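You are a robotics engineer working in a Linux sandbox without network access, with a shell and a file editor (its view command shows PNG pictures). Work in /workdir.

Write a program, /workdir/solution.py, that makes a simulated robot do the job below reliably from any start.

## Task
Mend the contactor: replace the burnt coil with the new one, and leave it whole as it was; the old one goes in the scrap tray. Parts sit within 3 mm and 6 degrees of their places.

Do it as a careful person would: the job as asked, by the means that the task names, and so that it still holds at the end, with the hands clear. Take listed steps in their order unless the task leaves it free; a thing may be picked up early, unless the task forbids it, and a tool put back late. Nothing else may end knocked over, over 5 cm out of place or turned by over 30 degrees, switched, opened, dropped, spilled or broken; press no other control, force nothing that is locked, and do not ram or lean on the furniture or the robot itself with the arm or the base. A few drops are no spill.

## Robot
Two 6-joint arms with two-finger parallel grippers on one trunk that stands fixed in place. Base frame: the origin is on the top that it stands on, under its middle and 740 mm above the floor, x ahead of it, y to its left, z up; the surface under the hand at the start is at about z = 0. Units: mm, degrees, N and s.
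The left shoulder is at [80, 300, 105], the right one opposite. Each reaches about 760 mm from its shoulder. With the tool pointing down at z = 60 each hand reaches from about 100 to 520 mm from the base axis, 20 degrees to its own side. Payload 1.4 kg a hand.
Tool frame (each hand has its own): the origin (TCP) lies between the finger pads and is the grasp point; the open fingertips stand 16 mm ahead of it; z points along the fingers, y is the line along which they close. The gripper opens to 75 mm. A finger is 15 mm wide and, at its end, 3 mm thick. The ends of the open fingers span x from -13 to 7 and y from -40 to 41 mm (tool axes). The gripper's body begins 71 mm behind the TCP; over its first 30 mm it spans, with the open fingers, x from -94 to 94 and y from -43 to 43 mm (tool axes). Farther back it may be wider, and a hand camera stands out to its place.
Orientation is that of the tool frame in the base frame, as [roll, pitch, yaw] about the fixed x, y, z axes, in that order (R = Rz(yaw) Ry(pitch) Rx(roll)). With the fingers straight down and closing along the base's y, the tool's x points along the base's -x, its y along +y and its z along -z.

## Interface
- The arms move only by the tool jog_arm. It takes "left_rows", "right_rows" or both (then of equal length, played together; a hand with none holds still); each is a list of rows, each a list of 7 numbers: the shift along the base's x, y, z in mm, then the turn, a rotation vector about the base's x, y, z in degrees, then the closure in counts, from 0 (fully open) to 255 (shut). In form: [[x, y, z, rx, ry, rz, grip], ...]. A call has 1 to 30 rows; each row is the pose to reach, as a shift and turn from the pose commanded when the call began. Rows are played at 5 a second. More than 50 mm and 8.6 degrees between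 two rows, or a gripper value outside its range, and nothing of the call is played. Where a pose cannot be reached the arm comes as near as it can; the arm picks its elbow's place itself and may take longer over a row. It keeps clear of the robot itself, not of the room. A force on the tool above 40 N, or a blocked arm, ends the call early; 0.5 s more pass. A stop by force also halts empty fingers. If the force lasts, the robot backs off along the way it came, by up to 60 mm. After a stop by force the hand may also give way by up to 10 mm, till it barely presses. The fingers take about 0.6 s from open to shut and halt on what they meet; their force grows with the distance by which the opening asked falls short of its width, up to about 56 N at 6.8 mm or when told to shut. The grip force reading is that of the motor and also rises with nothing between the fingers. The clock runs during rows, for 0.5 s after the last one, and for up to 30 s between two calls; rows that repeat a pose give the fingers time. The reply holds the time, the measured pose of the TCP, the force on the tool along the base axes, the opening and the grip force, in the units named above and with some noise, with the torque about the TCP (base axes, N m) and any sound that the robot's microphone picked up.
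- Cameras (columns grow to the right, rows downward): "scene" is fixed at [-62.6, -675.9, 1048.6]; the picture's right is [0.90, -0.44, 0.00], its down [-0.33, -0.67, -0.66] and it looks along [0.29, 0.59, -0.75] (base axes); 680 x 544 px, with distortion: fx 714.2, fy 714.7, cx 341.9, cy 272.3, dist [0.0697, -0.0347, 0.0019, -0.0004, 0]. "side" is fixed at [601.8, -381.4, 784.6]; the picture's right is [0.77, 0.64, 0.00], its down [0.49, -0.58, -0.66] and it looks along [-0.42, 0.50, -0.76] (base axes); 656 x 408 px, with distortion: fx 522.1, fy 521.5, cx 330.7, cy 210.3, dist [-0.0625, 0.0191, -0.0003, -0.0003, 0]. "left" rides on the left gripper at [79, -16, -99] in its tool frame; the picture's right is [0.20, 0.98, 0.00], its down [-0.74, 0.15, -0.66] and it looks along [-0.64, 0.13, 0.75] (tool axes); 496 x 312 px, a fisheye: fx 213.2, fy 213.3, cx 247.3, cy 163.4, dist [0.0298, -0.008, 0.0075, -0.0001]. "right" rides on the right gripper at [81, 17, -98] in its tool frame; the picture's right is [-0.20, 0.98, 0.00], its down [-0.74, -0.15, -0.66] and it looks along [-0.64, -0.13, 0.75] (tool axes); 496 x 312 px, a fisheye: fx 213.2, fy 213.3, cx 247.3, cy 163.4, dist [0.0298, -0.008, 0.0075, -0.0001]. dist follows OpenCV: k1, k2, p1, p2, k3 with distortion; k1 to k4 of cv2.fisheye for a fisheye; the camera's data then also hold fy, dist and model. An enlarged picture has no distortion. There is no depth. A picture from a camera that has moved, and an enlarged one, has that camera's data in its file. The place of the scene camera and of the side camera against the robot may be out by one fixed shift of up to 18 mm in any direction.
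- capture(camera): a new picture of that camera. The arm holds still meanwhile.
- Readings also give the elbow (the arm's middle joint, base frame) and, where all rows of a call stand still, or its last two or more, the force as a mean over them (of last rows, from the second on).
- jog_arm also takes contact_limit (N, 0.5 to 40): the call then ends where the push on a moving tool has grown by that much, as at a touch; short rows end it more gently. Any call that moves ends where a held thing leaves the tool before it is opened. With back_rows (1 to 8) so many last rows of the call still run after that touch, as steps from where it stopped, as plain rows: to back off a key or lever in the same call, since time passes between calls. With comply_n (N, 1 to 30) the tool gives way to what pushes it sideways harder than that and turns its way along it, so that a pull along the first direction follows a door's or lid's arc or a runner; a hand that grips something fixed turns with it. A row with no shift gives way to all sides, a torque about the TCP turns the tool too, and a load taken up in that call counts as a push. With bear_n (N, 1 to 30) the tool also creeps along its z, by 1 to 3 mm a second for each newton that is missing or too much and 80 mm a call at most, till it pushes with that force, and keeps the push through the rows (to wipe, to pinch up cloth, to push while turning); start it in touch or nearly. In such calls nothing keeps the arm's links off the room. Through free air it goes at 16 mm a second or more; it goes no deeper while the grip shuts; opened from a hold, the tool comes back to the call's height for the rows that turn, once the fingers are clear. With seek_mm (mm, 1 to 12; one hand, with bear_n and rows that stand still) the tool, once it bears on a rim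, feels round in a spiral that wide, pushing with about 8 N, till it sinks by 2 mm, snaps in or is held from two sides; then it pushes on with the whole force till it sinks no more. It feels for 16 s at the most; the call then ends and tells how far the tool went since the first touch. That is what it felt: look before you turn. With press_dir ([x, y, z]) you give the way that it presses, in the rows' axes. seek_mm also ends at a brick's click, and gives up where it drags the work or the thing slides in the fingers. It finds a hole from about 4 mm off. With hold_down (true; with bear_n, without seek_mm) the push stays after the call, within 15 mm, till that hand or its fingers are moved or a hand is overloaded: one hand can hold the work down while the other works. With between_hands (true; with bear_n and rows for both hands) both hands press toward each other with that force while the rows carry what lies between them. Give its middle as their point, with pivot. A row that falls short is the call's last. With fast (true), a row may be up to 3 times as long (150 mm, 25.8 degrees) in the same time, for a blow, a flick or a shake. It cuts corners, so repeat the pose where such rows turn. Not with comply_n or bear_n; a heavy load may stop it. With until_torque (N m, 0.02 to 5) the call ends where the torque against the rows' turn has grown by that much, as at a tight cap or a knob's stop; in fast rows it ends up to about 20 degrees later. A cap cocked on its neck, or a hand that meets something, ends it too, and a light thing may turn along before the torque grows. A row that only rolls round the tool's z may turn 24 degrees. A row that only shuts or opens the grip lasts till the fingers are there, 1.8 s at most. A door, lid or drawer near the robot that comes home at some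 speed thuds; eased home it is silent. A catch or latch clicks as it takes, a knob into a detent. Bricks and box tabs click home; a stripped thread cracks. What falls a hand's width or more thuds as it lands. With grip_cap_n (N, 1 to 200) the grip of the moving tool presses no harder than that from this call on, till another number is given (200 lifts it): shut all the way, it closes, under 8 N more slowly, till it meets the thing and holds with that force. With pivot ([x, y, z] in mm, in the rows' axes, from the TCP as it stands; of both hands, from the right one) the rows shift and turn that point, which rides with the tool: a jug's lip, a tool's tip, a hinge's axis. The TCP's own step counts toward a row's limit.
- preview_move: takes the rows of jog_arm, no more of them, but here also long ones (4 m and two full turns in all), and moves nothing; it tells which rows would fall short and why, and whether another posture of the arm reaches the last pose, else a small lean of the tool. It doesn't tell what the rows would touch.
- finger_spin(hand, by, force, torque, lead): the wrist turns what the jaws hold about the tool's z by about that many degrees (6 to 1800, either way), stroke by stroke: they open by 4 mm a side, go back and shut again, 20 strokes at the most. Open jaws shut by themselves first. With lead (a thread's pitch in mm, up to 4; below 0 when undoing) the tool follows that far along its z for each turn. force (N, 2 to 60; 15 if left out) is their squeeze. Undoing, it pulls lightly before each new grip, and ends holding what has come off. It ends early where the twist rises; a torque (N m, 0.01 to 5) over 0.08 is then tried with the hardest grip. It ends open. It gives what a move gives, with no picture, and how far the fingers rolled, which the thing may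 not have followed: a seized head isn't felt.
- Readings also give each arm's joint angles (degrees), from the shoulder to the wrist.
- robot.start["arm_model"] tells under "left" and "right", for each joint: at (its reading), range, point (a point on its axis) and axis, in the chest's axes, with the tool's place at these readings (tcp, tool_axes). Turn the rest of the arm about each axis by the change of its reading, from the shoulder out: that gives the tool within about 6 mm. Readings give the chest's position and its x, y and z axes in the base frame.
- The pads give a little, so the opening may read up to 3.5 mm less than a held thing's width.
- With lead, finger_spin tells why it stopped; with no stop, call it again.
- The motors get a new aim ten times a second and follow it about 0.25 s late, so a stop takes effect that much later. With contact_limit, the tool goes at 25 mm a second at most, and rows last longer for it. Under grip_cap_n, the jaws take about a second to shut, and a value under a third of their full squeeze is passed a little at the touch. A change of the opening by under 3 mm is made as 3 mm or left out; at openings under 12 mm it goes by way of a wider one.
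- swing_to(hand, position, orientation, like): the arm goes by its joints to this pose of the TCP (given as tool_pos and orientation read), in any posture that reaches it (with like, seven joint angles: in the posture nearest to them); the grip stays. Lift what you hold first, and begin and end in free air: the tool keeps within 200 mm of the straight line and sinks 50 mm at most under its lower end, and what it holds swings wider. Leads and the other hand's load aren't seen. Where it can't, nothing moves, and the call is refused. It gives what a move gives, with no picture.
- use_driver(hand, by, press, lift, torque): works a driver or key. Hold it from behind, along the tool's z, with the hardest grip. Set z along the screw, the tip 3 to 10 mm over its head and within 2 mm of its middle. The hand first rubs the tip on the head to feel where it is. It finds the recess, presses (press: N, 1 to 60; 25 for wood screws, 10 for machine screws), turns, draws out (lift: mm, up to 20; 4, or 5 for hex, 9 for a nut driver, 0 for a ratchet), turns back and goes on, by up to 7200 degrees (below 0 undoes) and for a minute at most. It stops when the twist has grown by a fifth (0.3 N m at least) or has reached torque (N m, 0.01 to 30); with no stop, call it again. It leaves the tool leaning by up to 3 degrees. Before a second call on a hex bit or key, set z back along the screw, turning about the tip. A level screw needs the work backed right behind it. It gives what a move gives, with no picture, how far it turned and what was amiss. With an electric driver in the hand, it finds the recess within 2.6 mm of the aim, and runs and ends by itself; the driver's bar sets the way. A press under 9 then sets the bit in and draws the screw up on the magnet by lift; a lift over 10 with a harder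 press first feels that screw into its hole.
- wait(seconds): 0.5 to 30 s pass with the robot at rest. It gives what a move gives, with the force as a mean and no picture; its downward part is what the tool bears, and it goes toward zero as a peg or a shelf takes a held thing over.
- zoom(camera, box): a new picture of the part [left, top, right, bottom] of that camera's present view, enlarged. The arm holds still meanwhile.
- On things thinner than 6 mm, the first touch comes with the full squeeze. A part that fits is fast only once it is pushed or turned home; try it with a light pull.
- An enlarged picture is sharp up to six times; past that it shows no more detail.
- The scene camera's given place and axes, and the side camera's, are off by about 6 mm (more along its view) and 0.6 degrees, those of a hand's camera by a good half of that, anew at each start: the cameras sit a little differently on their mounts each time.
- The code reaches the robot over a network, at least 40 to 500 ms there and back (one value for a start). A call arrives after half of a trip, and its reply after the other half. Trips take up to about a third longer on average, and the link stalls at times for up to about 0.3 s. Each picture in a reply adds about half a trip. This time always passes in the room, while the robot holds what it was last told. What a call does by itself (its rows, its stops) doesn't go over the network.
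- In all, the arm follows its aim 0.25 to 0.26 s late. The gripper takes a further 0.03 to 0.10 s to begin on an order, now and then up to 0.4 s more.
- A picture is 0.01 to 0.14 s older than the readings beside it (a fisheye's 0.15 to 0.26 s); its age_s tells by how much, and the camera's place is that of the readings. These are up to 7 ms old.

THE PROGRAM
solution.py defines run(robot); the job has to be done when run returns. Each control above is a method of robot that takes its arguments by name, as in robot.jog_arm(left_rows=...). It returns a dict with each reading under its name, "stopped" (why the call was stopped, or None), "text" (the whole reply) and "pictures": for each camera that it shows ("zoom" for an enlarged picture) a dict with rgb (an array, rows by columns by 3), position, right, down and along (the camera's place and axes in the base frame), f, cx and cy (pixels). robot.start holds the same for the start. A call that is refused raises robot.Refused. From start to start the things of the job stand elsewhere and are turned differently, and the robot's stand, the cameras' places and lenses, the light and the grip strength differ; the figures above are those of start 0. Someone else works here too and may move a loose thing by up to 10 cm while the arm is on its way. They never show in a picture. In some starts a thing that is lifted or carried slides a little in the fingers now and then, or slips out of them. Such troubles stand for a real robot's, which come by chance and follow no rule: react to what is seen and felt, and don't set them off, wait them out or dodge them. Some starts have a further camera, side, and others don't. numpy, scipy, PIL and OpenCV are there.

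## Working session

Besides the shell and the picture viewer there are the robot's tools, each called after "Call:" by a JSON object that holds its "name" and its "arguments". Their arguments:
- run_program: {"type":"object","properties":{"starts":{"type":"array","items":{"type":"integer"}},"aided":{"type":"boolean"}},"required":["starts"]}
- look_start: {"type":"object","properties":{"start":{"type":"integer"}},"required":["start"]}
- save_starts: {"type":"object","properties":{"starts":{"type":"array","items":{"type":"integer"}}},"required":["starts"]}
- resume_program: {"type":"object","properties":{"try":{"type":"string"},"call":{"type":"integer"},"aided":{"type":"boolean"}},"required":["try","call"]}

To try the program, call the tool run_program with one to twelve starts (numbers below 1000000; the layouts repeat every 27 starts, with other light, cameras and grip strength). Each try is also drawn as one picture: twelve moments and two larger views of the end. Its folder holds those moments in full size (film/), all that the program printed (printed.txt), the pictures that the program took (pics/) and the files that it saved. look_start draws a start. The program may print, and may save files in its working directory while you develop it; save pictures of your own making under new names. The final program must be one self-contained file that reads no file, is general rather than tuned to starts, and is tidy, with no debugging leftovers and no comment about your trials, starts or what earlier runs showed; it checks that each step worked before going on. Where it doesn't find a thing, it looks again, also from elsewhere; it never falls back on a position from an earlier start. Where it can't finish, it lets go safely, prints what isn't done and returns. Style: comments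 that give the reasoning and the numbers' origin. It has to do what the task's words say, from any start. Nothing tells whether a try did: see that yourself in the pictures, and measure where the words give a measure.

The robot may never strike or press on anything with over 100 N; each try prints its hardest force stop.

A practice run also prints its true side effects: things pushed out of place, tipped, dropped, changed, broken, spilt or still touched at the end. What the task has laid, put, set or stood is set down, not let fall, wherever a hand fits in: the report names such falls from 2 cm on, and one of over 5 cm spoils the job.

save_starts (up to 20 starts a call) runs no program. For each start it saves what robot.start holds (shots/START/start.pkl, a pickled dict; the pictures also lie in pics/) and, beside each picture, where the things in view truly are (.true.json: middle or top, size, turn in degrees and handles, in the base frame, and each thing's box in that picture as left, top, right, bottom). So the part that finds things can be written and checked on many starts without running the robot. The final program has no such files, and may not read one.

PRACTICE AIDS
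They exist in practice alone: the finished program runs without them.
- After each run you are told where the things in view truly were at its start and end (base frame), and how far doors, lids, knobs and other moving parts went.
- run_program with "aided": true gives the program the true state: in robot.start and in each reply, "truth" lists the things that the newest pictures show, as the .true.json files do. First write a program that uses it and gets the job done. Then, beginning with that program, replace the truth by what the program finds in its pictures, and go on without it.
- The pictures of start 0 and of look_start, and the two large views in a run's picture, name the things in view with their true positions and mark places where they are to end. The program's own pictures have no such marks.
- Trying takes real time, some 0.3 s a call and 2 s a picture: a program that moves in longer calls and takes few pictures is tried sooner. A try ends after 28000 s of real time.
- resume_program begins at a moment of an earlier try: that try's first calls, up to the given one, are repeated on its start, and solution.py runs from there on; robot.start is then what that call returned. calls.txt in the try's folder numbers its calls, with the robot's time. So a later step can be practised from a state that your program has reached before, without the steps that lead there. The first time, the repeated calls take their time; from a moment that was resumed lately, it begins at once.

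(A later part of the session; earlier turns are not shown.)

```bash
cd /workdir && cat src/d_kinematics.py src/e_hand.py
```

```text
# ----------------------------------------------------------------------------------------------
# An arm: a turntable, three parallel joints and a two-joint wrist, so it can be solved in closed form.
# ----------------------------------------------------------------------------------------------

def signed_angle(a, b, axis):
    """The turn about the axis that takes a towards b (radians); any of them may be an array of vectors."""
    along = (a * axis).sum(-1) * (b * axis).sum(-1)
    return np.arctan2((np.cross(a, b) * axis).sum(-1), (a * b).sum(-1) - along)


def rotations(axis, angle):
    return Rotation.from_rotvec(axis * angle[:, None]).as_matrix()


class Kinematics:
    """Joint angles and tool poses in the base frame; one of them or an array at a time."""

    def __init__(self, start, name):
        model, chest = start["arm_model"][name], np.array(start["chest position"])
        real = np.linalg.norm(model["axis"], axis=1) > 0.5  # one of the seven listed joints is a blank
        self.at, self.limits = np.array(model["at"])[real], np.array(model["range"])[real]
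        self.points, axes = np.array(model["point"])[real] + chest, np.array(model["axis"])[real]
        self.axes = axes / np.linalg.norm(axes, axis=1)[:, None]
        self.tool = pose(Rotation.from_matrix(np.array(model["tool_axes"]).T).as_matrix(), model["tcp"] + chest)
        # The last two axes meet in the wrist's middle, which lies in the arm's upright plane.
        self.wrist = self.points[5] + self.axes[5] * (self.axes[5] @ (self.points[4] - self.points[5]))
        self.points[4] = self.wrist
        self.normal = self.axes[1]
        self.outward = np.cross(self.normal, (0, 0, 1))

    def links(self, q):
        """How each of the six links has moved from where the model lists it."""
        T, moves = np.eye(4), []
        for point, axis, angle in zip(self.points, self.axes, np.radians(np.atleast_2d(q) - self.at).T):
            step = np.tile(np.eye(4), (len(angle), 1, 1))
            step[:, :3, :3] = rotations(axis, angle)
            step[:, :3, 3] = point - step[:, :3, :3] @ point
            T = T @ step
            moves.append(T)
        return moves

    def forward(self, q):
        return (self.links(q)[-1] @ self.tool).reshape(np.shape(q)[:-1] + (4, 4))

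    def joints(self, tools):
        """Joint angles; too far gives a straight elbow. Two more rounds take out what the model's rounding leaves."""
        aims = wanted = np.reshape(tools, (-1, 4, 4))
        for _ in range(2):
            aims = aims @ inv(self.forward(self.solve(aims))) @ wanted
        return self.solve(aims).reshape(np.shape(tools)[:-2] + (6,))

    def solve(self, tools):
        up, foot = np.array([0.0, 0, 1]), self.points[0]
        R = tools[:, :3, :3] @ self.tool[:3, :3].T
        wrist = tools[:, :3, 3] + R @ (self.wrist - self.tool[:3, 3])
        swing = signed_angle(self.wrist - foot, wrist - foot, up)
        back = rotations(up, -swing)
        R, level = back @ R, np.einsum("nij,nj->ni", back, wrist - foot) + foot
        roll_axis = R @ self.axes[5]
        tip = signed_angle(self.axes[5], roll_axis, self.normal)
        tipped = rotations(self.normal, tip)
        yaw_axis = tipped @ self.axes[4]
        yaw = signed_angle(tipped @ self.axes[5], roll_axis, yaw_axis)
        roll = signed_angle(rotations(yaw_axis, yaw) @ tipped @ self.axes[4], R @ self.axes[4], roll_axis)

        def flat(v):
            """In the arm's plane, as a complex number whose angle grows with the parallel joints."""
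            return v @ self.outward - 1j * v[..., 2]
        upper, fore = flat(self.points[2] - self.points[1]), flat(self.points[3] - self.points[2])
        reach = flat(level - tipped @ (self.wrist - self.points[3]) - self.points[1])
        bend = (abs(reach) ** 2 - abs(upper) ** 2 - abs(fore) ** 2) / (2 * abs(upper) * abs(fore))
        elbow = np.arccos(np.clip(bend, -1, 1)) - np.angle(fore / upper)
        shoulder = np.angle(reach / (upper + fore * np.exp(1j * elbow)))
        return self.at + np.degrees(np.c_[swing * self.axes[0, 2], shoulder, elbow, tip - shoulder - elbow, yaw, roll])


# ----------------------------------------------------------------------------------------------
# A hand. Its readings are off by up to a centimetre and some degrees, so every sight of a known
# thing feeds a Kalman filter that holds the errors of the arm's foot, its joints and its tool.
# ----------------------------------------------------------------------------------------------

ERROR_SPREAD = np.r_[4, 4, 4, 1, 1, 1, [2] * 6, 3, 3, 3, 2, 2, 2]  # foot, joints, tool: 2 to 6 degrees in all
PLAY = 0.12  # degrees of backlash in a joint, which no reading shows
# Degrees by which each joint's command lies beyond it when it has turned down, and up (from the readings).
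# The shoulder's friction grows with its load; its figures hold with the tool 330 mm out.
FRICTION = np.array([(-0.4, -1.0, -0.7, -0.45, -0.45, -0.4), (0.4, 0.55, 0.4, 0.45, 0.5, 0.45)])
STIFFNESS = np.array([70, 65, 70, 15, 15, 15])  # N m a radian: the force readings against the joints' lag
SHOULDER = np.eye(6)[1]
FULL_OPENING = 75.0


class Trouble(Exception):
    """A step did not go as planned; the caller looks afresh and tries again."""


def aimed(position, pitch=0.0, yaw=0.0):
    """The tool pointing down, then pitched forward and turned about the vertical."""
    return shift(*position) @ spin(0, 0, yaw) @ spin(0, 180 - pitch, 0)


class Hand:
    def __init__(self, robot, name, side):
        self.robot, self.name, self.side = robot, name, side
        self.arm = Kinematics(robot.start, name)
        # The elbow is straight at about 15 degrees; past 131 the hand can meet its own arm (preview_move tells so).
        self.arm.limits[2] = 28, 131
        self.note(robot.start)
        self.command, self.grip = self.read, 0
        self.lens = WideView(robot.start["pictures"][name])
        self.listed_mount = self.mount = inv(self.read) @ self.lens.T
        self.error, self.doubt, self.q_seen = np.zeros(18), np.diag(ERROR_SPREAD ** 2.0), self.q
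        self.friction = FRICTION
        self.mat = np.array(MAT, float)  # the mat's colour to this camera
        self.load, self.hold = None, None  # the part that it holds, and that part's pose in the tool's frame

    def note(self, reply):
        turn = Rotation.from_euler("xyz", reply[self.name + "_orientation"], degrees=True)
        self.read = pose(turn.as_matrix(), reply[self.name + "_tool_pos"])
        self.q = self.arm.joints(self.read)
        self.width = reply[self.name + "_grip_width"]
        self.force = np.array(reply[self.name + "_contact_force"])

    # -- where it truly is

    def tool_at(self, q, error=None):
        error = self.error if error is None else error
        return twist(error[:6]) @ self.arm.forward(q + error[6:12]) @ twist(error[12:])

    def joints_for(self, tools):
        return self.arm.joints(inv(twist(self.error[:6])) @ tools @ inv(twist(self.error[12:]))) - self.error[6:12]

    def slack(self, q):
        """Degrees to the nearest joint limit; negative where out of reach."""
        return np.minimum(q - self.arm.limits[:, 0], self.arm.limits[:, 1] - q).min(-1)

    @property
    def tool(self):
        return self.tool_at(self.q)

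    @property
    def camera(self):
        return self.tool @ self.mount

    # -- seeing

    def zoom(self, points):
        """An enlarged view of these points of the room, no finer than the shapes are known: 4 pixels a mm."""
        X = apply(inv(self.camera), points)
        picture = self.robot.zoom(camera=self.name, box=self.lens.box_for(X))["pictures"]["zoom"]
        return self.placed(View(picture, np.clip(4 * X[:, 2].mean() / picture["f"], 0.3, 1)))

    def faces(self, point):
        return bool(self.lens.shows(apply(inv(self.camera), point)))

    def capture(self):
        view = self.placed(WideView(self.robot.capture(camera=self.name)["pictures"][self.name]))
        colours = view.smooth[:view.rgb.shape[0] // 2].reshape(-1, 3)  # the near half, where the mat prevails
        bluish = colours[(colours[:, 2] > 1.2 * colours[:, 0]) & (colours[:, 2] > 50)]
        if len(bluish) > 0.15 * len(colours):
            self.mat = np.median(bluish, axis=0)
        return view

    def placed(self, view):
        """Takes the reading that comes with a picture, and gives the picture its true place."""
        self.read = view.T @ inv(self.listed_mount)
        self.q = self.arm.joints(self.read)
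        # What the filter leaves out (backlash, flex) grows with the way that a joint has gone.
        way = np.abs(self.q - self.q_seen)
        self.doubt[6:12, 6:12] += np.diag(PLAY ** 2 + (0.012 * way) ** 2)
        view.T, self.q_seen = self.camera, self.q
        return view

    def find_mount(self):
        """The camera sits about 3 mm and 0.4 degrees off its listed place; the open fingers show where."""
        fingers = finger_shape(self.width)
        view = self.zoom(apply(self.tool, fingers.points))
        fit = Fit(view, fingers, inv(self.listed_mount), [3, 3, 3, 0.4, 0.4, 0.4], about=self.listed_mount)
        if fit.quality > 0.35:
            self.mount = inv(fit.T)
        return fit.quality > 0.35

    def in_front(self):
        """Fingers and load, as they stand before the camera."""
        scene = [(finger_shape(round(self.width)), inv(self.mount))]
        return scene + ([(self.load.shape, inv(self.mount) @ self.hold)] if self.load else [])

    def measure(self, view, shape, T, freedom, others):
        """Fits a shape that should stand at T, give or take its freedom (six spreads, in the room's axes)."""
        about = inv(T) @ shift(*apply(T, shape.middle))
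        guess = inv(self.camera) @ T
        J = np.array([untwist(inv(guess @ about) @ inv(self.tool_at(self.q, self.error + step) @ self.mount) @ T @ about)
                      for step in 0.01 * np.eye(18)]).T / 0.01
        spread = J @ self.doubt @ J.T + np.diag(np.square(freedom))
        scene = self.in_front() + [(other, inv(self.camera) @ place) for other, place in others]
        far = np.sqrt(np.trace(spread[:3, :3])) > 4
        fit = Fit(view, shape, guess, np.linalg.cholesky(spread), scene, about, wide=1 + far)
        gain = self.doubt @ J.T @ np.linalg.inv(spread)
        fit.error = self.error + gain @ untwist(inv(guess @ about) @ fit.T @ about)
        fit.doubt = self.doubt - gain @ (spread - np.linalg.inv(np.linalg.inv(spread) + fit.information)) @ gain.T
        fit.place = self.tool_at(self.q, fit.error) @ self.mount @ fit.T
        return fit

    def believe(self, fit):
        self.error, self.doubt = fit.error, (fit.doubt + fit.doubt.T) / 2

    def anchor(self, move):
        """Moves the hand's idea of the room along the table, and leaves that much open till the next sight."""
        self.error[:6] = untwist(move @ twist(self.error[:6]))
        self.doubt[:6, :6] += np.diag(np.square([15, 15, 0, 0, 0, 2]))

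    # -- moving

    def play(self, poses, **options):
        """Sends these poses (as the readings count them) as rows. Returns why it was stopped, if it was."""
        steps = np.vstack([line(a, b, 45, 8) for a, b in zip([self.command, *poses], poses)])
        for first in range(0, len(steps), 30):
            batch = steps[first:first + 30]
            rows = [[*map(float, between(self.command, T)), self.grip] for T in batch]
            self.reply = self.robot.jog_arm(**{self.name + "_rows": rows}, **options)
            self.note(self.reply)
            stop = self.reply["stopped"] or ("out of reach" if "out of reach" in self.reply["text"] else None)
            self.command = self.read if stop else batch[-1]
            if stop:
                return stop
        return None

    def loading(self, q):
        """The factor on each joint's friction in these postures."""
        out = np.linalg.norm((self.arm.forward(q)[..., :3, 3] - self.arm.points[0])[..., :2], axis=-1)
        return 1 + np.multiply.outer(np.maximum(out / 330, 0.5) - 1, SHOULDER)

    def driven(self, q, sense=0):
        """What to command so that the joints, turning in this sense, come to q.

        With no sense a joint rests in the middle of its dead band, where it does not creep.
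        """
        low, high = self.friction
        return self.arm.forward(q + self.loading(q) * (high + low + sense * (high - low)) / 2)

    def follow(self, path, pace, free=True):
        """Goes through these joint angles at `pace` mm a row, and rests. A free move tells about the friction."""
        corners = np.vstack([self.q, path])
        tools = self.arm.forward(corners)
        way = np.r_[0, np.cumsum([max(size(d[:3]), 4 * size(d[3:]), 1e-6) for d in map(between, tools, tools[1:])])]
        count = int(np.ceil(1.3 * way[-1] / pace))
        k = np.arange(count + 1) / count
        eased = way[-1] * (k - 0.12 * np.sin(2 * np.pi * k))
        rows = np.array([np.interp(eased, way, joint) for joint in corners.T]).T
        sense = np.sign(np.diff(rows, axis=0)) * (np.ptp(corners, axis=0) > 0.07)
        led = self.driven(rows[1:], sense)
        stop = self.play([*led, led[-1], led[-1], self.driven(rows[-1])])
        if stop:
            raise Trouble(stop)
        if free:
            self.learn(rows[0], rows[-1], sense[-1])

    def learn(self, start, aim, sense):
        """Half of a joint's miss is chance, half is friction. One that has not moved at all needs more than its miss."""
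        miss = aim - self.q
        stuck = (sense * (self.q - start) < 0.3 * sense * (aim - start)) & (sense * miss > 0.12)
        change = np.where(stuck, miss + 0.12 * sense, 0.5 * miss * ((sense != 0) | (np.abs(miss) > 0.3))) / self.loading(aim)
        low, high = np.clip(self.friction + change * np.array([sense <= 0, sense >= 0]), -3, 3)
        self.friction = np.array([np.where(sense > 0, np.minimum(low, high - 0.4), low),
                                  np.where(sense < 0, np.maximum(high, low + 0.4), high)])

    def straight(self, goal, pace=8.0, free=True):
        """Goes along a straight line to a true pose; returns by how much it fell short."""
        path = self.joints_for(line(self.tool, goal))
        if self.slack(path).min() < min(self.slack(self.q), 0) - 4:
            raise Trouble("out of reach")
        self.follow(np.clip(path, *self.arm.limits.T + [[-1], [1]]), pace, free)
        return between(self.tool, goal)

    def nudge(self, goal, point):
        """A small move that must be exact at this point of the room; repeated while the readings say that it helps.

        Each joint that moves comes to rest some 0.15 degrees off by chance. So only those are moved that
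        leave the least error to be expected, with height and tilt counting less than the place.
        """
        weight = 1 / np.array([0.4, 0.4, 1.2, 1.0, 1.0, 0.7])

        def change(T):
            return weight * untwist(shift(*-point) @ T @ inv(self.tool) @ shift(*point))

        def outcome(joints):
            step = np.linalg.lstsq(J * joints, wanted, rcond=1e-6)[0]
            return size(wanted - J @ step) ** 2 + size(0.15 * J * joints) ** 2, list(step)
        if size(change(goal) / weight) > 9:
            self.straight(goal, pace=5)
        for attempt in range(4):
            J, wanted = np.array([change(T) for T in self.tool_at(self.q + 0.01 * np.eye(6))]).T / 0.01, change(goal)
            expected, step = min(outcome(joints) for joints in product((0, 1), repeat=6) if any(joints))
            if attempt and expected > size(wanted) ** 2 - 1.5 or size(wanted / weight) > 12:
                break
            self.follow([self.q + step], pace=4)

    def lower(self, most, push=10):
        """Lets the tool down by `most` mm, or till it is held back by `push` mm (0.7 N each); returns whether it was.

        Near the table the shoulder alone moves it about straight down, and more evenly than several joints would.
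        """
        q, top = self.q, self.tool[2, 3]
        step = SHOULDER / (top - self.tool_at(q + SHOULDER)[2, 3])
        for depth in np.arange(3, most + push + 4, 3):
            stop = self.play([self.driven(q + depth * step, SHOULDER)] * 2)
            if stop:
                raise Trouble(stop)
            sunk = top - self.tool[2, 3]
            if sunk > most or depth - sunk > push:
                break
        self.relax()
        return sunk <= most

    def leads(self, force):
        """By how much the joints' commands must run ahead for this upward force and nothing else.

        A command that merely lies above or below the tool also twists it, which jams a part in its guides.
        """
        lever = np.degrees(self.tool_at(self.q + 0.01 * np.eye(6))[:, 2, 3] - self.tool[2, 3]) / 0.01 / 1000
        return np.degrees(force * lever / STIFFNESS)

    def bear(self, force):
        """Pulls straight up with this force, or pushes down. Returns why it was stopped, if it was."""
        return self.play([self.driven(self.q + self.leads(force))] * 2)

    def feel_round(self):
        """Bears down with 4 N and goes round a spiral, out to 3 mm and back, so that a part on a rim drops in."""
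        turn = np.linspace(0, 3.5, 50)
        radius = np.minimum(turn, 6 * (3.5 - turn))
        tools = [shift(r * np.cos(a), r * np.sin(a), 0) @ self.tool for r, a in zip(radius, 2 * np.pi * turn)]
        self.follow(self.joints_for(np.array(tools)) + self.leads(-4), pace=2, free=False)
        self.relax()

    def relax(self):
        """Takes the command back to where the tool is, so that it no longer pushes."""
        self.play([self.driven(self.q)])

    def open(self, width=FULL_OPENING):
        self.grip, self.load = int(round(255 * (1 - min(width / FULL_OPENING, 1)))), None
        self.play([self.command] * 2)

    def shut(self, force):
        self.grip = 255
        self.play([self.command] * 6, grip_cap_n=force)
```

```bash
cd /workdir && cat src/f_bench.py
```

```text
# ----------------------------------------------------------------------------------------------
# The bench: what stands where, and how things are found on it.
# ----------------------------------------------------------------------------------------------

CELL = 4  # mm; the chart of the table covers what the hands can reach and the leaflet behind it
CELLS = np.stack(np.meshgrid(np.arange(70, 760, CELL), np.arange(-620, 620, CELL), [0.0], indexing="ij"), -1)[:, :, 0]
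FIXED = (0.05, 0.05, 0.05, 0.02, 0.02, 0.02)  # freedom of the bolted base, in mm and degrees
SEATED = (1.5, 1.5, 1.5, 2, 2, 3)
STANDING = (4, 4, 0.7, 0.7, 0.7, 5)
LOOSE = (6, 6, 0.5, 0.3, 0.3, 8)
ASKEW = (5, 5, 5, 7, 7, 8)
GOOD, FAIR, SURE = 0.45, 0.55, 0.7  # a true fit finds 70 to 99 % of the edges; a shape in a wrong lie can still find 60 %
PAD = np.array([-4.0, 0, 6])  # the middle of the pads' outer part, in the tool's frame


class Thing:
    """Something on the table. Unless it is known, its pose T is only a guess; in a hand it has none."""

    def __init__(self, name, shape, T=None, bulk=None):
        self.name, self.shape, self.T, self.known = name, shape, T, T is not None
        self.bulk = bulk or [solid for solid in shape.solids if np.ptp(solid.points, axis=0).min() > 1]
        self.rests = [shift(-shape.middle[0], -shape.middle[1], 0)]  # how it may lie, its middle over the origin
        self.radius = size(shape.high - shape.low) / 2

    def put_at(self, T, known=True):
        self.T, self.known = T, known

    def distance(self, points):
        """No more than each point's distance from the thing, and negative inside it."""
        local = apply(inv(self.T), points)
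        gap = np.maximum(self.shape.low - local, local - self.shape.high).max(-1)
        near = gap < 70
        if near.any():
            gap[near] = np.min([solid.distance(local[near]) for solid in self.bulk], axis=0)
        return gap

    @property
    def middle(self):
        return apply(self.T, self.shape.middle)

    @property
    def heights(self):
        return apply(self.T, self.shape.hull)[:, 2]

    def grounded(self, turn):
        """The pose with this orientation that touches the table, its middle over the origin."""
        T = pose(turn[:3, :3]) @ shift(*-self.shape.middle)
        return raised(T, -apply(T, self.shape.hull)[:, 2].min())


Hold = namedtuple("Hold", "turn width height cost")  # the fingers' turn about a part's z, and where their pads go


class Part(Thing):
    """A loose part.

    seat is the height of its foot in the contactor, and entry how far above that it meets its guides.
    It is best gripped with the hand pitched forward by pitch. It is as good as before when turned by symmetry.
    """

    def __init__(self, name, shape, seat, entry, holds, pitch, force=60, symmetry=180):
        hull = Solid(shape.hull, MAT, outlined=False)
        super().__init__(name, shape, bulk=[hull])
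        self.seat, self.entry, self.force, self.symmetry = seat, entry, force, symmetry
        self.round = not shape.solids
        ways = []
        for hold, back, tilt in product(holds, (0, 180), range(-180, 180, 5)):
            grasp = aimed((0, 0, hold.height), tilt, hold.turn + back) @ shift(*-PAD)
            fingers = apply(grasp, finger_points(hold.width + 1))
            if all(solid.distance(fingers).min() > -0.5 for solid in shape.solids):
                ways.append((grasp, hold.width, hold.cost + abs(tilt - pitch) / 10))
        self.grasps, self.widths, self.awkward = map(np.array, zip(*ways))
        steps = [np.linspace(a, b, int((b - a) / 10) + 2) for a, b in zip(shape.low, shape.high)]
        grid = np.stack(np.meshgrid(*steps), -1).reshape(-1, 3)
        self.skin = np.vstack([shape.hull, grid[(hull.distance(grid) < 1) & (hull.distance(grid) > -6)]])
        # It can lie on each face of its hull that its middle stands well over. The spring's two ends are alike.
        for normal in hull.planes[np.argsort(-np.abs(hull.planes[:, :3]).max(1)), :3]:
            turn = Rotation.align_vectors([(0, 0, -1), (1, 0.3, 0)], [normal, (1, 0.3, 0.1)], weights=[1e6, 1])[0]
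            lie = self.grounded(turn.as_matrix())
            corners = apply(lie, shape.hull)
            steady = ConvexHull(corners[corners[:, 2] < 0.2, :2]).equations[:, 2].max() < -0.8
            if steady and all(rest[2, :3] @ lie[2, :3] < 0.9 for rest in self.rests) and lean(lie) < 181 - 5 * self.round:
                self.rests.append(lie)

    def like(self, T, other):
        """The pose T, turned about the part's axis to the other's heading as far as that leaves the part the same."""
        turn = heading(inv(T) @ other)
        return T @ spin(0, 0, turn if self.round else self.symmetry * round(turn / self.symmetry))

    def toppling(self, lie):
        """Slants from which it drops onto this lie when let go: 0.65 of the way to where it would fall over."""
        corners = apply(lie, self.shape.hull)
        foot, height = corners[corners[:, 2] < 0.1], apply(lie, self.shape.middle)[2]
        ways = [v / size(v) for v in np.vstack([lie[:3, :3].T, -lie[:3, :3].T]) * (1, 1, 0) if size(v) > 0.8]
        return [self.grounded(spin(*0.65 * np.degrees(np.arctan2((foot @ v).max(), height)) * np.cross((0, 0, 1), v)) @ lie)
                for v in ways]


def unlike(seen, colour):
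    """0 for pixels of this colour, 1 for clearly different ones. Shade counts for little, hue for much."""
    shade = np.log((seen.sum(-1) + 30) / (np.sum(colour, -1) + 30))
    return 1 - np.exp(-((hue(seen) - hue(np.asarray(colour, float))) ** 2).sum(-1) / 0.07 ** 2 - (shade / 0.9) ** 2)


def patches(mask, least=4):
    """The connected patches of a mask of the chart that are so many cells wide, each as the points of its cells."""
    count, labels = cv2.connectedComponents(cv2.morphologyEx(mask.astype(np.uint8), cv2.MORPH_OPEN, np.ones((least, least))))
    return [CELLS[labels == k] for k in range(1, count)]


def box_about(centre, radius, height):
    return np.array([(centre[0] + radius * np.cos(a), centre[1] + radius * np.sin(a), z)
                     for a in np.radians(np.arange(0, 360, 45)) for z in (0, height)])


class Bench:
    def __init__(self):
        # Entries: the core's top is 26 mm over the coil's seat, the coil's ring 3 mm high, the carrier's
        # middle leg 14 mm long and the cover's guide walls 40 mm high. The pads' heights keep the fingertips
        # over the base's rim and the coil's ring. The wrist can only lift the cover clear when pitched by
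        # 20 degrees or more. The costly holds are for a part that has fallen over. A harder squeeze than
        # 20 N can shoot the round spring out of the fingers.
        coil = [Hold(0, 46, 19.5, 0), Hold(90, 38, 19.5, 0)]
        self.old = Part("burnt coil", OLD_COIL, 20, 26, coil, 20)
        self.new = Part("new coil", NEW_COIL, 20, 26, coil, 20)
        self.spring = Part("spring", SPRING, 48, 3, [Hold(turn, 30, 17, 0) for turn in range(0, 180, 15)], 15, 20, 15)
        self.carrier = Part("carrier", CARRIER, 54, 14, [Hold(0, 40, 31, 0), Hold(90, 62, 14, 5)], 15, symmetry=360)
        self.cover = Part("cover", COVER, 24, 40, [Hold(0, 56, 55, 0), Hold(90, 45, 80, 5)], 20, symmetry=360)
        self.parts = [self.old, self.new, self.spring, self.carrier, self.cover]
        self.base, self.tray = Thing("base", BASE), Thing("scrap tray", TRAY)
        # The chart gives the leaflet's place to about 8 mm, so it gets that much more room.
        self.leaflet = Thing("leaflet", Shape([Solid(LEAFLET.hull * (1.08, 1.04, 1.02), WHITE, False)]))
        self.stand = Thing("robot", STAND, np.eye(4))
        self.things = [self.base, self.tray, self.leaflet, self.stand, *self.parts]
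        self.clutter = []  # whatever else stands on the table
        self.sights = []  # wide views, each with the hand's mat colour and what that hand had before its camera
        self.bare = np.zeros(CELLS.shape[:2], bool)

    def seat(self, part):
        return self.base.T @ shift(0, 0, part.seat)

    def standing(self, but=None):
        return [thing for thing in self.things + self.clutter if thing.T is not None and thing is not but]

    def scene(self, but=None):
        return [(thing.shape, thing.T) for thing in self.things if thing.known and thing is not but]

    def clearance(self, points, but=None):
        return np.min([thing.distance(points) for thing in self.standing(but)], axis=0)

    # -- the chart

    def glance(self, hand):
        self.sights.append((hand.capture(), hand.mat, hand.in_front()))

    def colours(self, view, mat, height=0):
        """The colour that a view shows at each cell, in the light that makes the mat look as listed."""
        X = apply(inv(view.T), CELLS + (0, 0, height))
        uv = view.pixels(X).astype(np.float32)
        return cv2.remap(view.smooth, uv[..., 0], uv[..., 1], cv2.INTER_LINEAR) * (MAT / mat), view.shows(X), X

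    def yellow_patches(self, height):
        """Yellow things in the newest sight, as they would lie at this height."""
        seen, shown, _ = self.colours(*self.sights[-1][:2], height)
        yellow = shown & (seen[..., 1] > 1.7 * seen[..., 2] + 10) & (np.abs(seen[..., 0] / (seen[..., 1] + 1) - 1.15) < 0.3)
        return patches(cv2.morphologyEx(yellow.astype(np.uint8), cv2.MORPH_CLOSE, np.ones((3, 3))), least=1)

    def judge(self, view, mat, in_front):
        """The cells that a sight shows as bare mat, and those that no known thing comes near hiding in it."""
        seen, shown, X = self.colours(view, mat)
        hidden = np.zeros_like(shown)
        scene = in_front + [(shape, inv(view.T) @ T) for shape, T in self.scene()]
        hidden[shown] = trace(scene, X[shown] / X[shown][:, 2:])[3] >= 0
        like_mat = (np.linalg.norm(hue(seen) - hue(np.array(MAT)), axis=-1) < 0.04) & (seen.sum(-1) > 0.4 * sum(MAT))
        return shown & ~hidden & like_mat, shown & (cv2.dilate(hidden.astype(np.uint8), np.ones((5, 5))) == 0)

    def chart(self):
        """Marks the bare mat. Returns the middles of the patches that neither it nor a known thing accounts for."""
        self.bare, open_to_view = np.any([self.judge(*sight) for sight in self.sights], axis=0)
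        # A larger patch is the table's edge, and a farther one is out of the hands' way.
        found = [patch for patch in patches(open_to_view & ~self.bare)
                 if np.ptp(patch, axis=0).max() < 260 and patch[:, 0].min() < 560]
        # What is not known is taken as 55 mm high, and as a little wider than it shows.
        self.clutter = [Thing("something", Shape([Solid(np.vstack([patch + corner for corner in box_about((0, 0), 10, 55)]),
                                                        GREY, False)]), np.eye(4)) for patch in found]
        return [patch.mean(0) for patch in found]

    def strike_out(self, centre, radius):
        self.bare &= np.linalg.norm(CELLS[..., :2] - centre[:2], axis=-1) > radius

    def still_bare(self, hand, centre, radius):
        """Whether the mat is free there, as far as the hand can see past its load."""
        bare, open_to_view = self.judge(hand.capture(), hand.mat, hand.in_front())
        return not patches(open_to_view & ~bare & (np.linalg.norm(CELLS[..., :2] - centre[:2], axis=-1) < radius))

    def place_leaflet(self):
        """Its foot is a rectangle without bare mat inside and with much of it along the front and the ends."""
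        best, middle = 0, np.array(self.bare.shape[::-1]) / 2
        depth, length = (int(side / CELL) for side in (LEAFLET.high - LEAFLET.low)[:2])
        for angle in range(-40, 41):
            M = cv2.getRotationMatrix2D(tuple(middle), -angle, 1)
            bare = cv2.warpAffine(self.bare.astype(np.float32), M, self.bare.shape[::-1])
            inner, outer = (cv2.boxFilter(bare, -1, (length + 2 * band, depth + 2 * band), normalize=False,
                                          borderType=cv2.BORDER_CONSTANT) for band in (0, 3))
            score = outer - 2 * inner
            if score.max() > best:
                row, column = np.unravel_index(score.argmax(), score.shape)
                column, row = cv2.invertAffineTransform(M) @ (column, row, 1)
                best = score.max()
                self.leaflet.put_at(shift(*(CELLS[0, 0] + (CELL * row, CELL * column, 0))) @ spin(0, 0, angle))

    # -- single things

    def lies(self, thing, centre):
        """Lists of the ways in which a thing may lie near a point, likeliest first, each with its freedom."""
        def headed(rests, step):
            return [spin(0, 0, turn) @ rest for rest in rests for turn in range(0, 360, step)]
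        yield headed(thing.rests[:1], 15), LOOSE
        if isinstance(thing, Part) and thing.T is not None:
            # It may have come down on the contactor, at any height and tilted a little.
            near = size((centre - self.base.middle)[:2]) < 150
            slants = [spin(x, y, z) @ thing.T for x, y in ((0, 0), (20, 0), (-20, 0), (0, 20), (0, -20)) for z in (-25, 0, 25)]
            yield [raised(thing.grounded(T), z) for T in slants for z in range(0, 101 if near else 1, 16)], ASKEW
            yield headed(thing.rests[1:], 20), ASKEW
            if near:
                yield [raised(T, z) for T in headed(thing.rests, 30) for z in (20, 42, 64)], ASKEW

    def recognise(self, hand, thing, centre, reach, lists):
        """Looks for a thing within reach of a point, in these lies. Returns a fit, or None.

        Its picture in each lie is slid over a close view; the best few matches are then fitted.
        """
        n, others = 124, self.scene(but=thing)
        top = max(thing.shape.high[2], 0 if thing.T is None else thing.heights.max())
        view = hand.zoom(box_about(centre, reach + 0.7 * thing.radius, top))
        seen = cv2.resize(view.smooth, (n, n), interpolation=cv2.INTER_AREA) * (MAT / hand.mat)
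        uv = (np.stack(np.meshgrid(np.arange(n), np.arange(n)), -1).reshape(-1, 2) + 0.5) * view.rgb.shape[1::-1] / n - 0.5
        rays = view.rays(uv)
        depth, behind, _, _ = trace([(shape, inv(view.T) @ T) for shape, T in others] + hand.in_front(), rays)
        # For each pixel: how high up the known thing is that it shows, and how ill that explains its colour.
        cover = view.T[2, 3] + np.minimum(depth, 1e4) * np.minimum(rays @ view.T[2, :3], -1e-3)
        unexplained = unlike(seen, behind.reshape(n, n, 3))

        @lru_cache(maxsize=None)
        def gain(colour, height):
            return ((unexplained - unlike(seen, colour)) * (cover.reshape(n, n) < height)).astype(np.float32)

        def match(lie):
            middle = np.r_[centre[:2], apply(lie, thing.shape.middle)[2]]
            anchor = np.abs(uv - view.pixels(apply(inv(view.T), middle))).sum(1).argmin()
            places = view.on_level(uv, middle[2])
            _, colours, _, hit = trace([(thing.shape, inv(view.T) @ shift(*centre[:2], 0) @ lie)], rays)
            score = np.zeros((n, n))
            for colour in map(tuple, np.unique(colours[hit == 0], axis=0)):
                mask = ((colours == colour).all(1) & (hit == 0)).reshape(n, n).astype(np.float32)
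                score += cv2.filter2D(gain(colour, round(middle[2]) + 8), -1, mask,
                                      anchor=(int(anchor % n), int(anchor // n)), borderType=cv2.BORDER_CONSTANT)
            score = np.where(np.linalg.norm(places - middle, axis=1) < reach, score.ravel(), 0)
            return score.max() * (score.max() > 0.1 * (hit == 0).sum()), shift(*places[score.argmax(), :2], 0) @ lie

        def candidates():
            # A part that has slid down into the contactor shows too little to be matched, so its way is tried first.
            if isinstance(thing, Part) and thing.T is not None and size((thing.middle - self.base.T[:3, 3])[:2]) < 40:
                yield [raised(thing.like(self.seat(thing), thing.T), z) for z in range(0, thing.entry + 4, 4)], SEATED
            for lies, freedom in lists:
                matches = sorted(map(match, lies), key=lambda found: -found[0])[:8 if freedom is ASKEW else 4]
                yield [T for score, T in matches if score > 0], freedom
        for places, freedom in candidates():
            fits = [hand.measure(view, thing.shape, T, freedom, others) for T in places]
            best = max(fits, key=lambda fit: fit.quality, default=None)
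            if best and best.quality > GOOD:
                close = hand.zoom(apply(best.place, thing.shape.hull))
                for _ in range(2):
                    best = hand.measure(close, thing.shape, best.place, freedom, others)
                if best.quality > SURE:
                    return best
        return None
```

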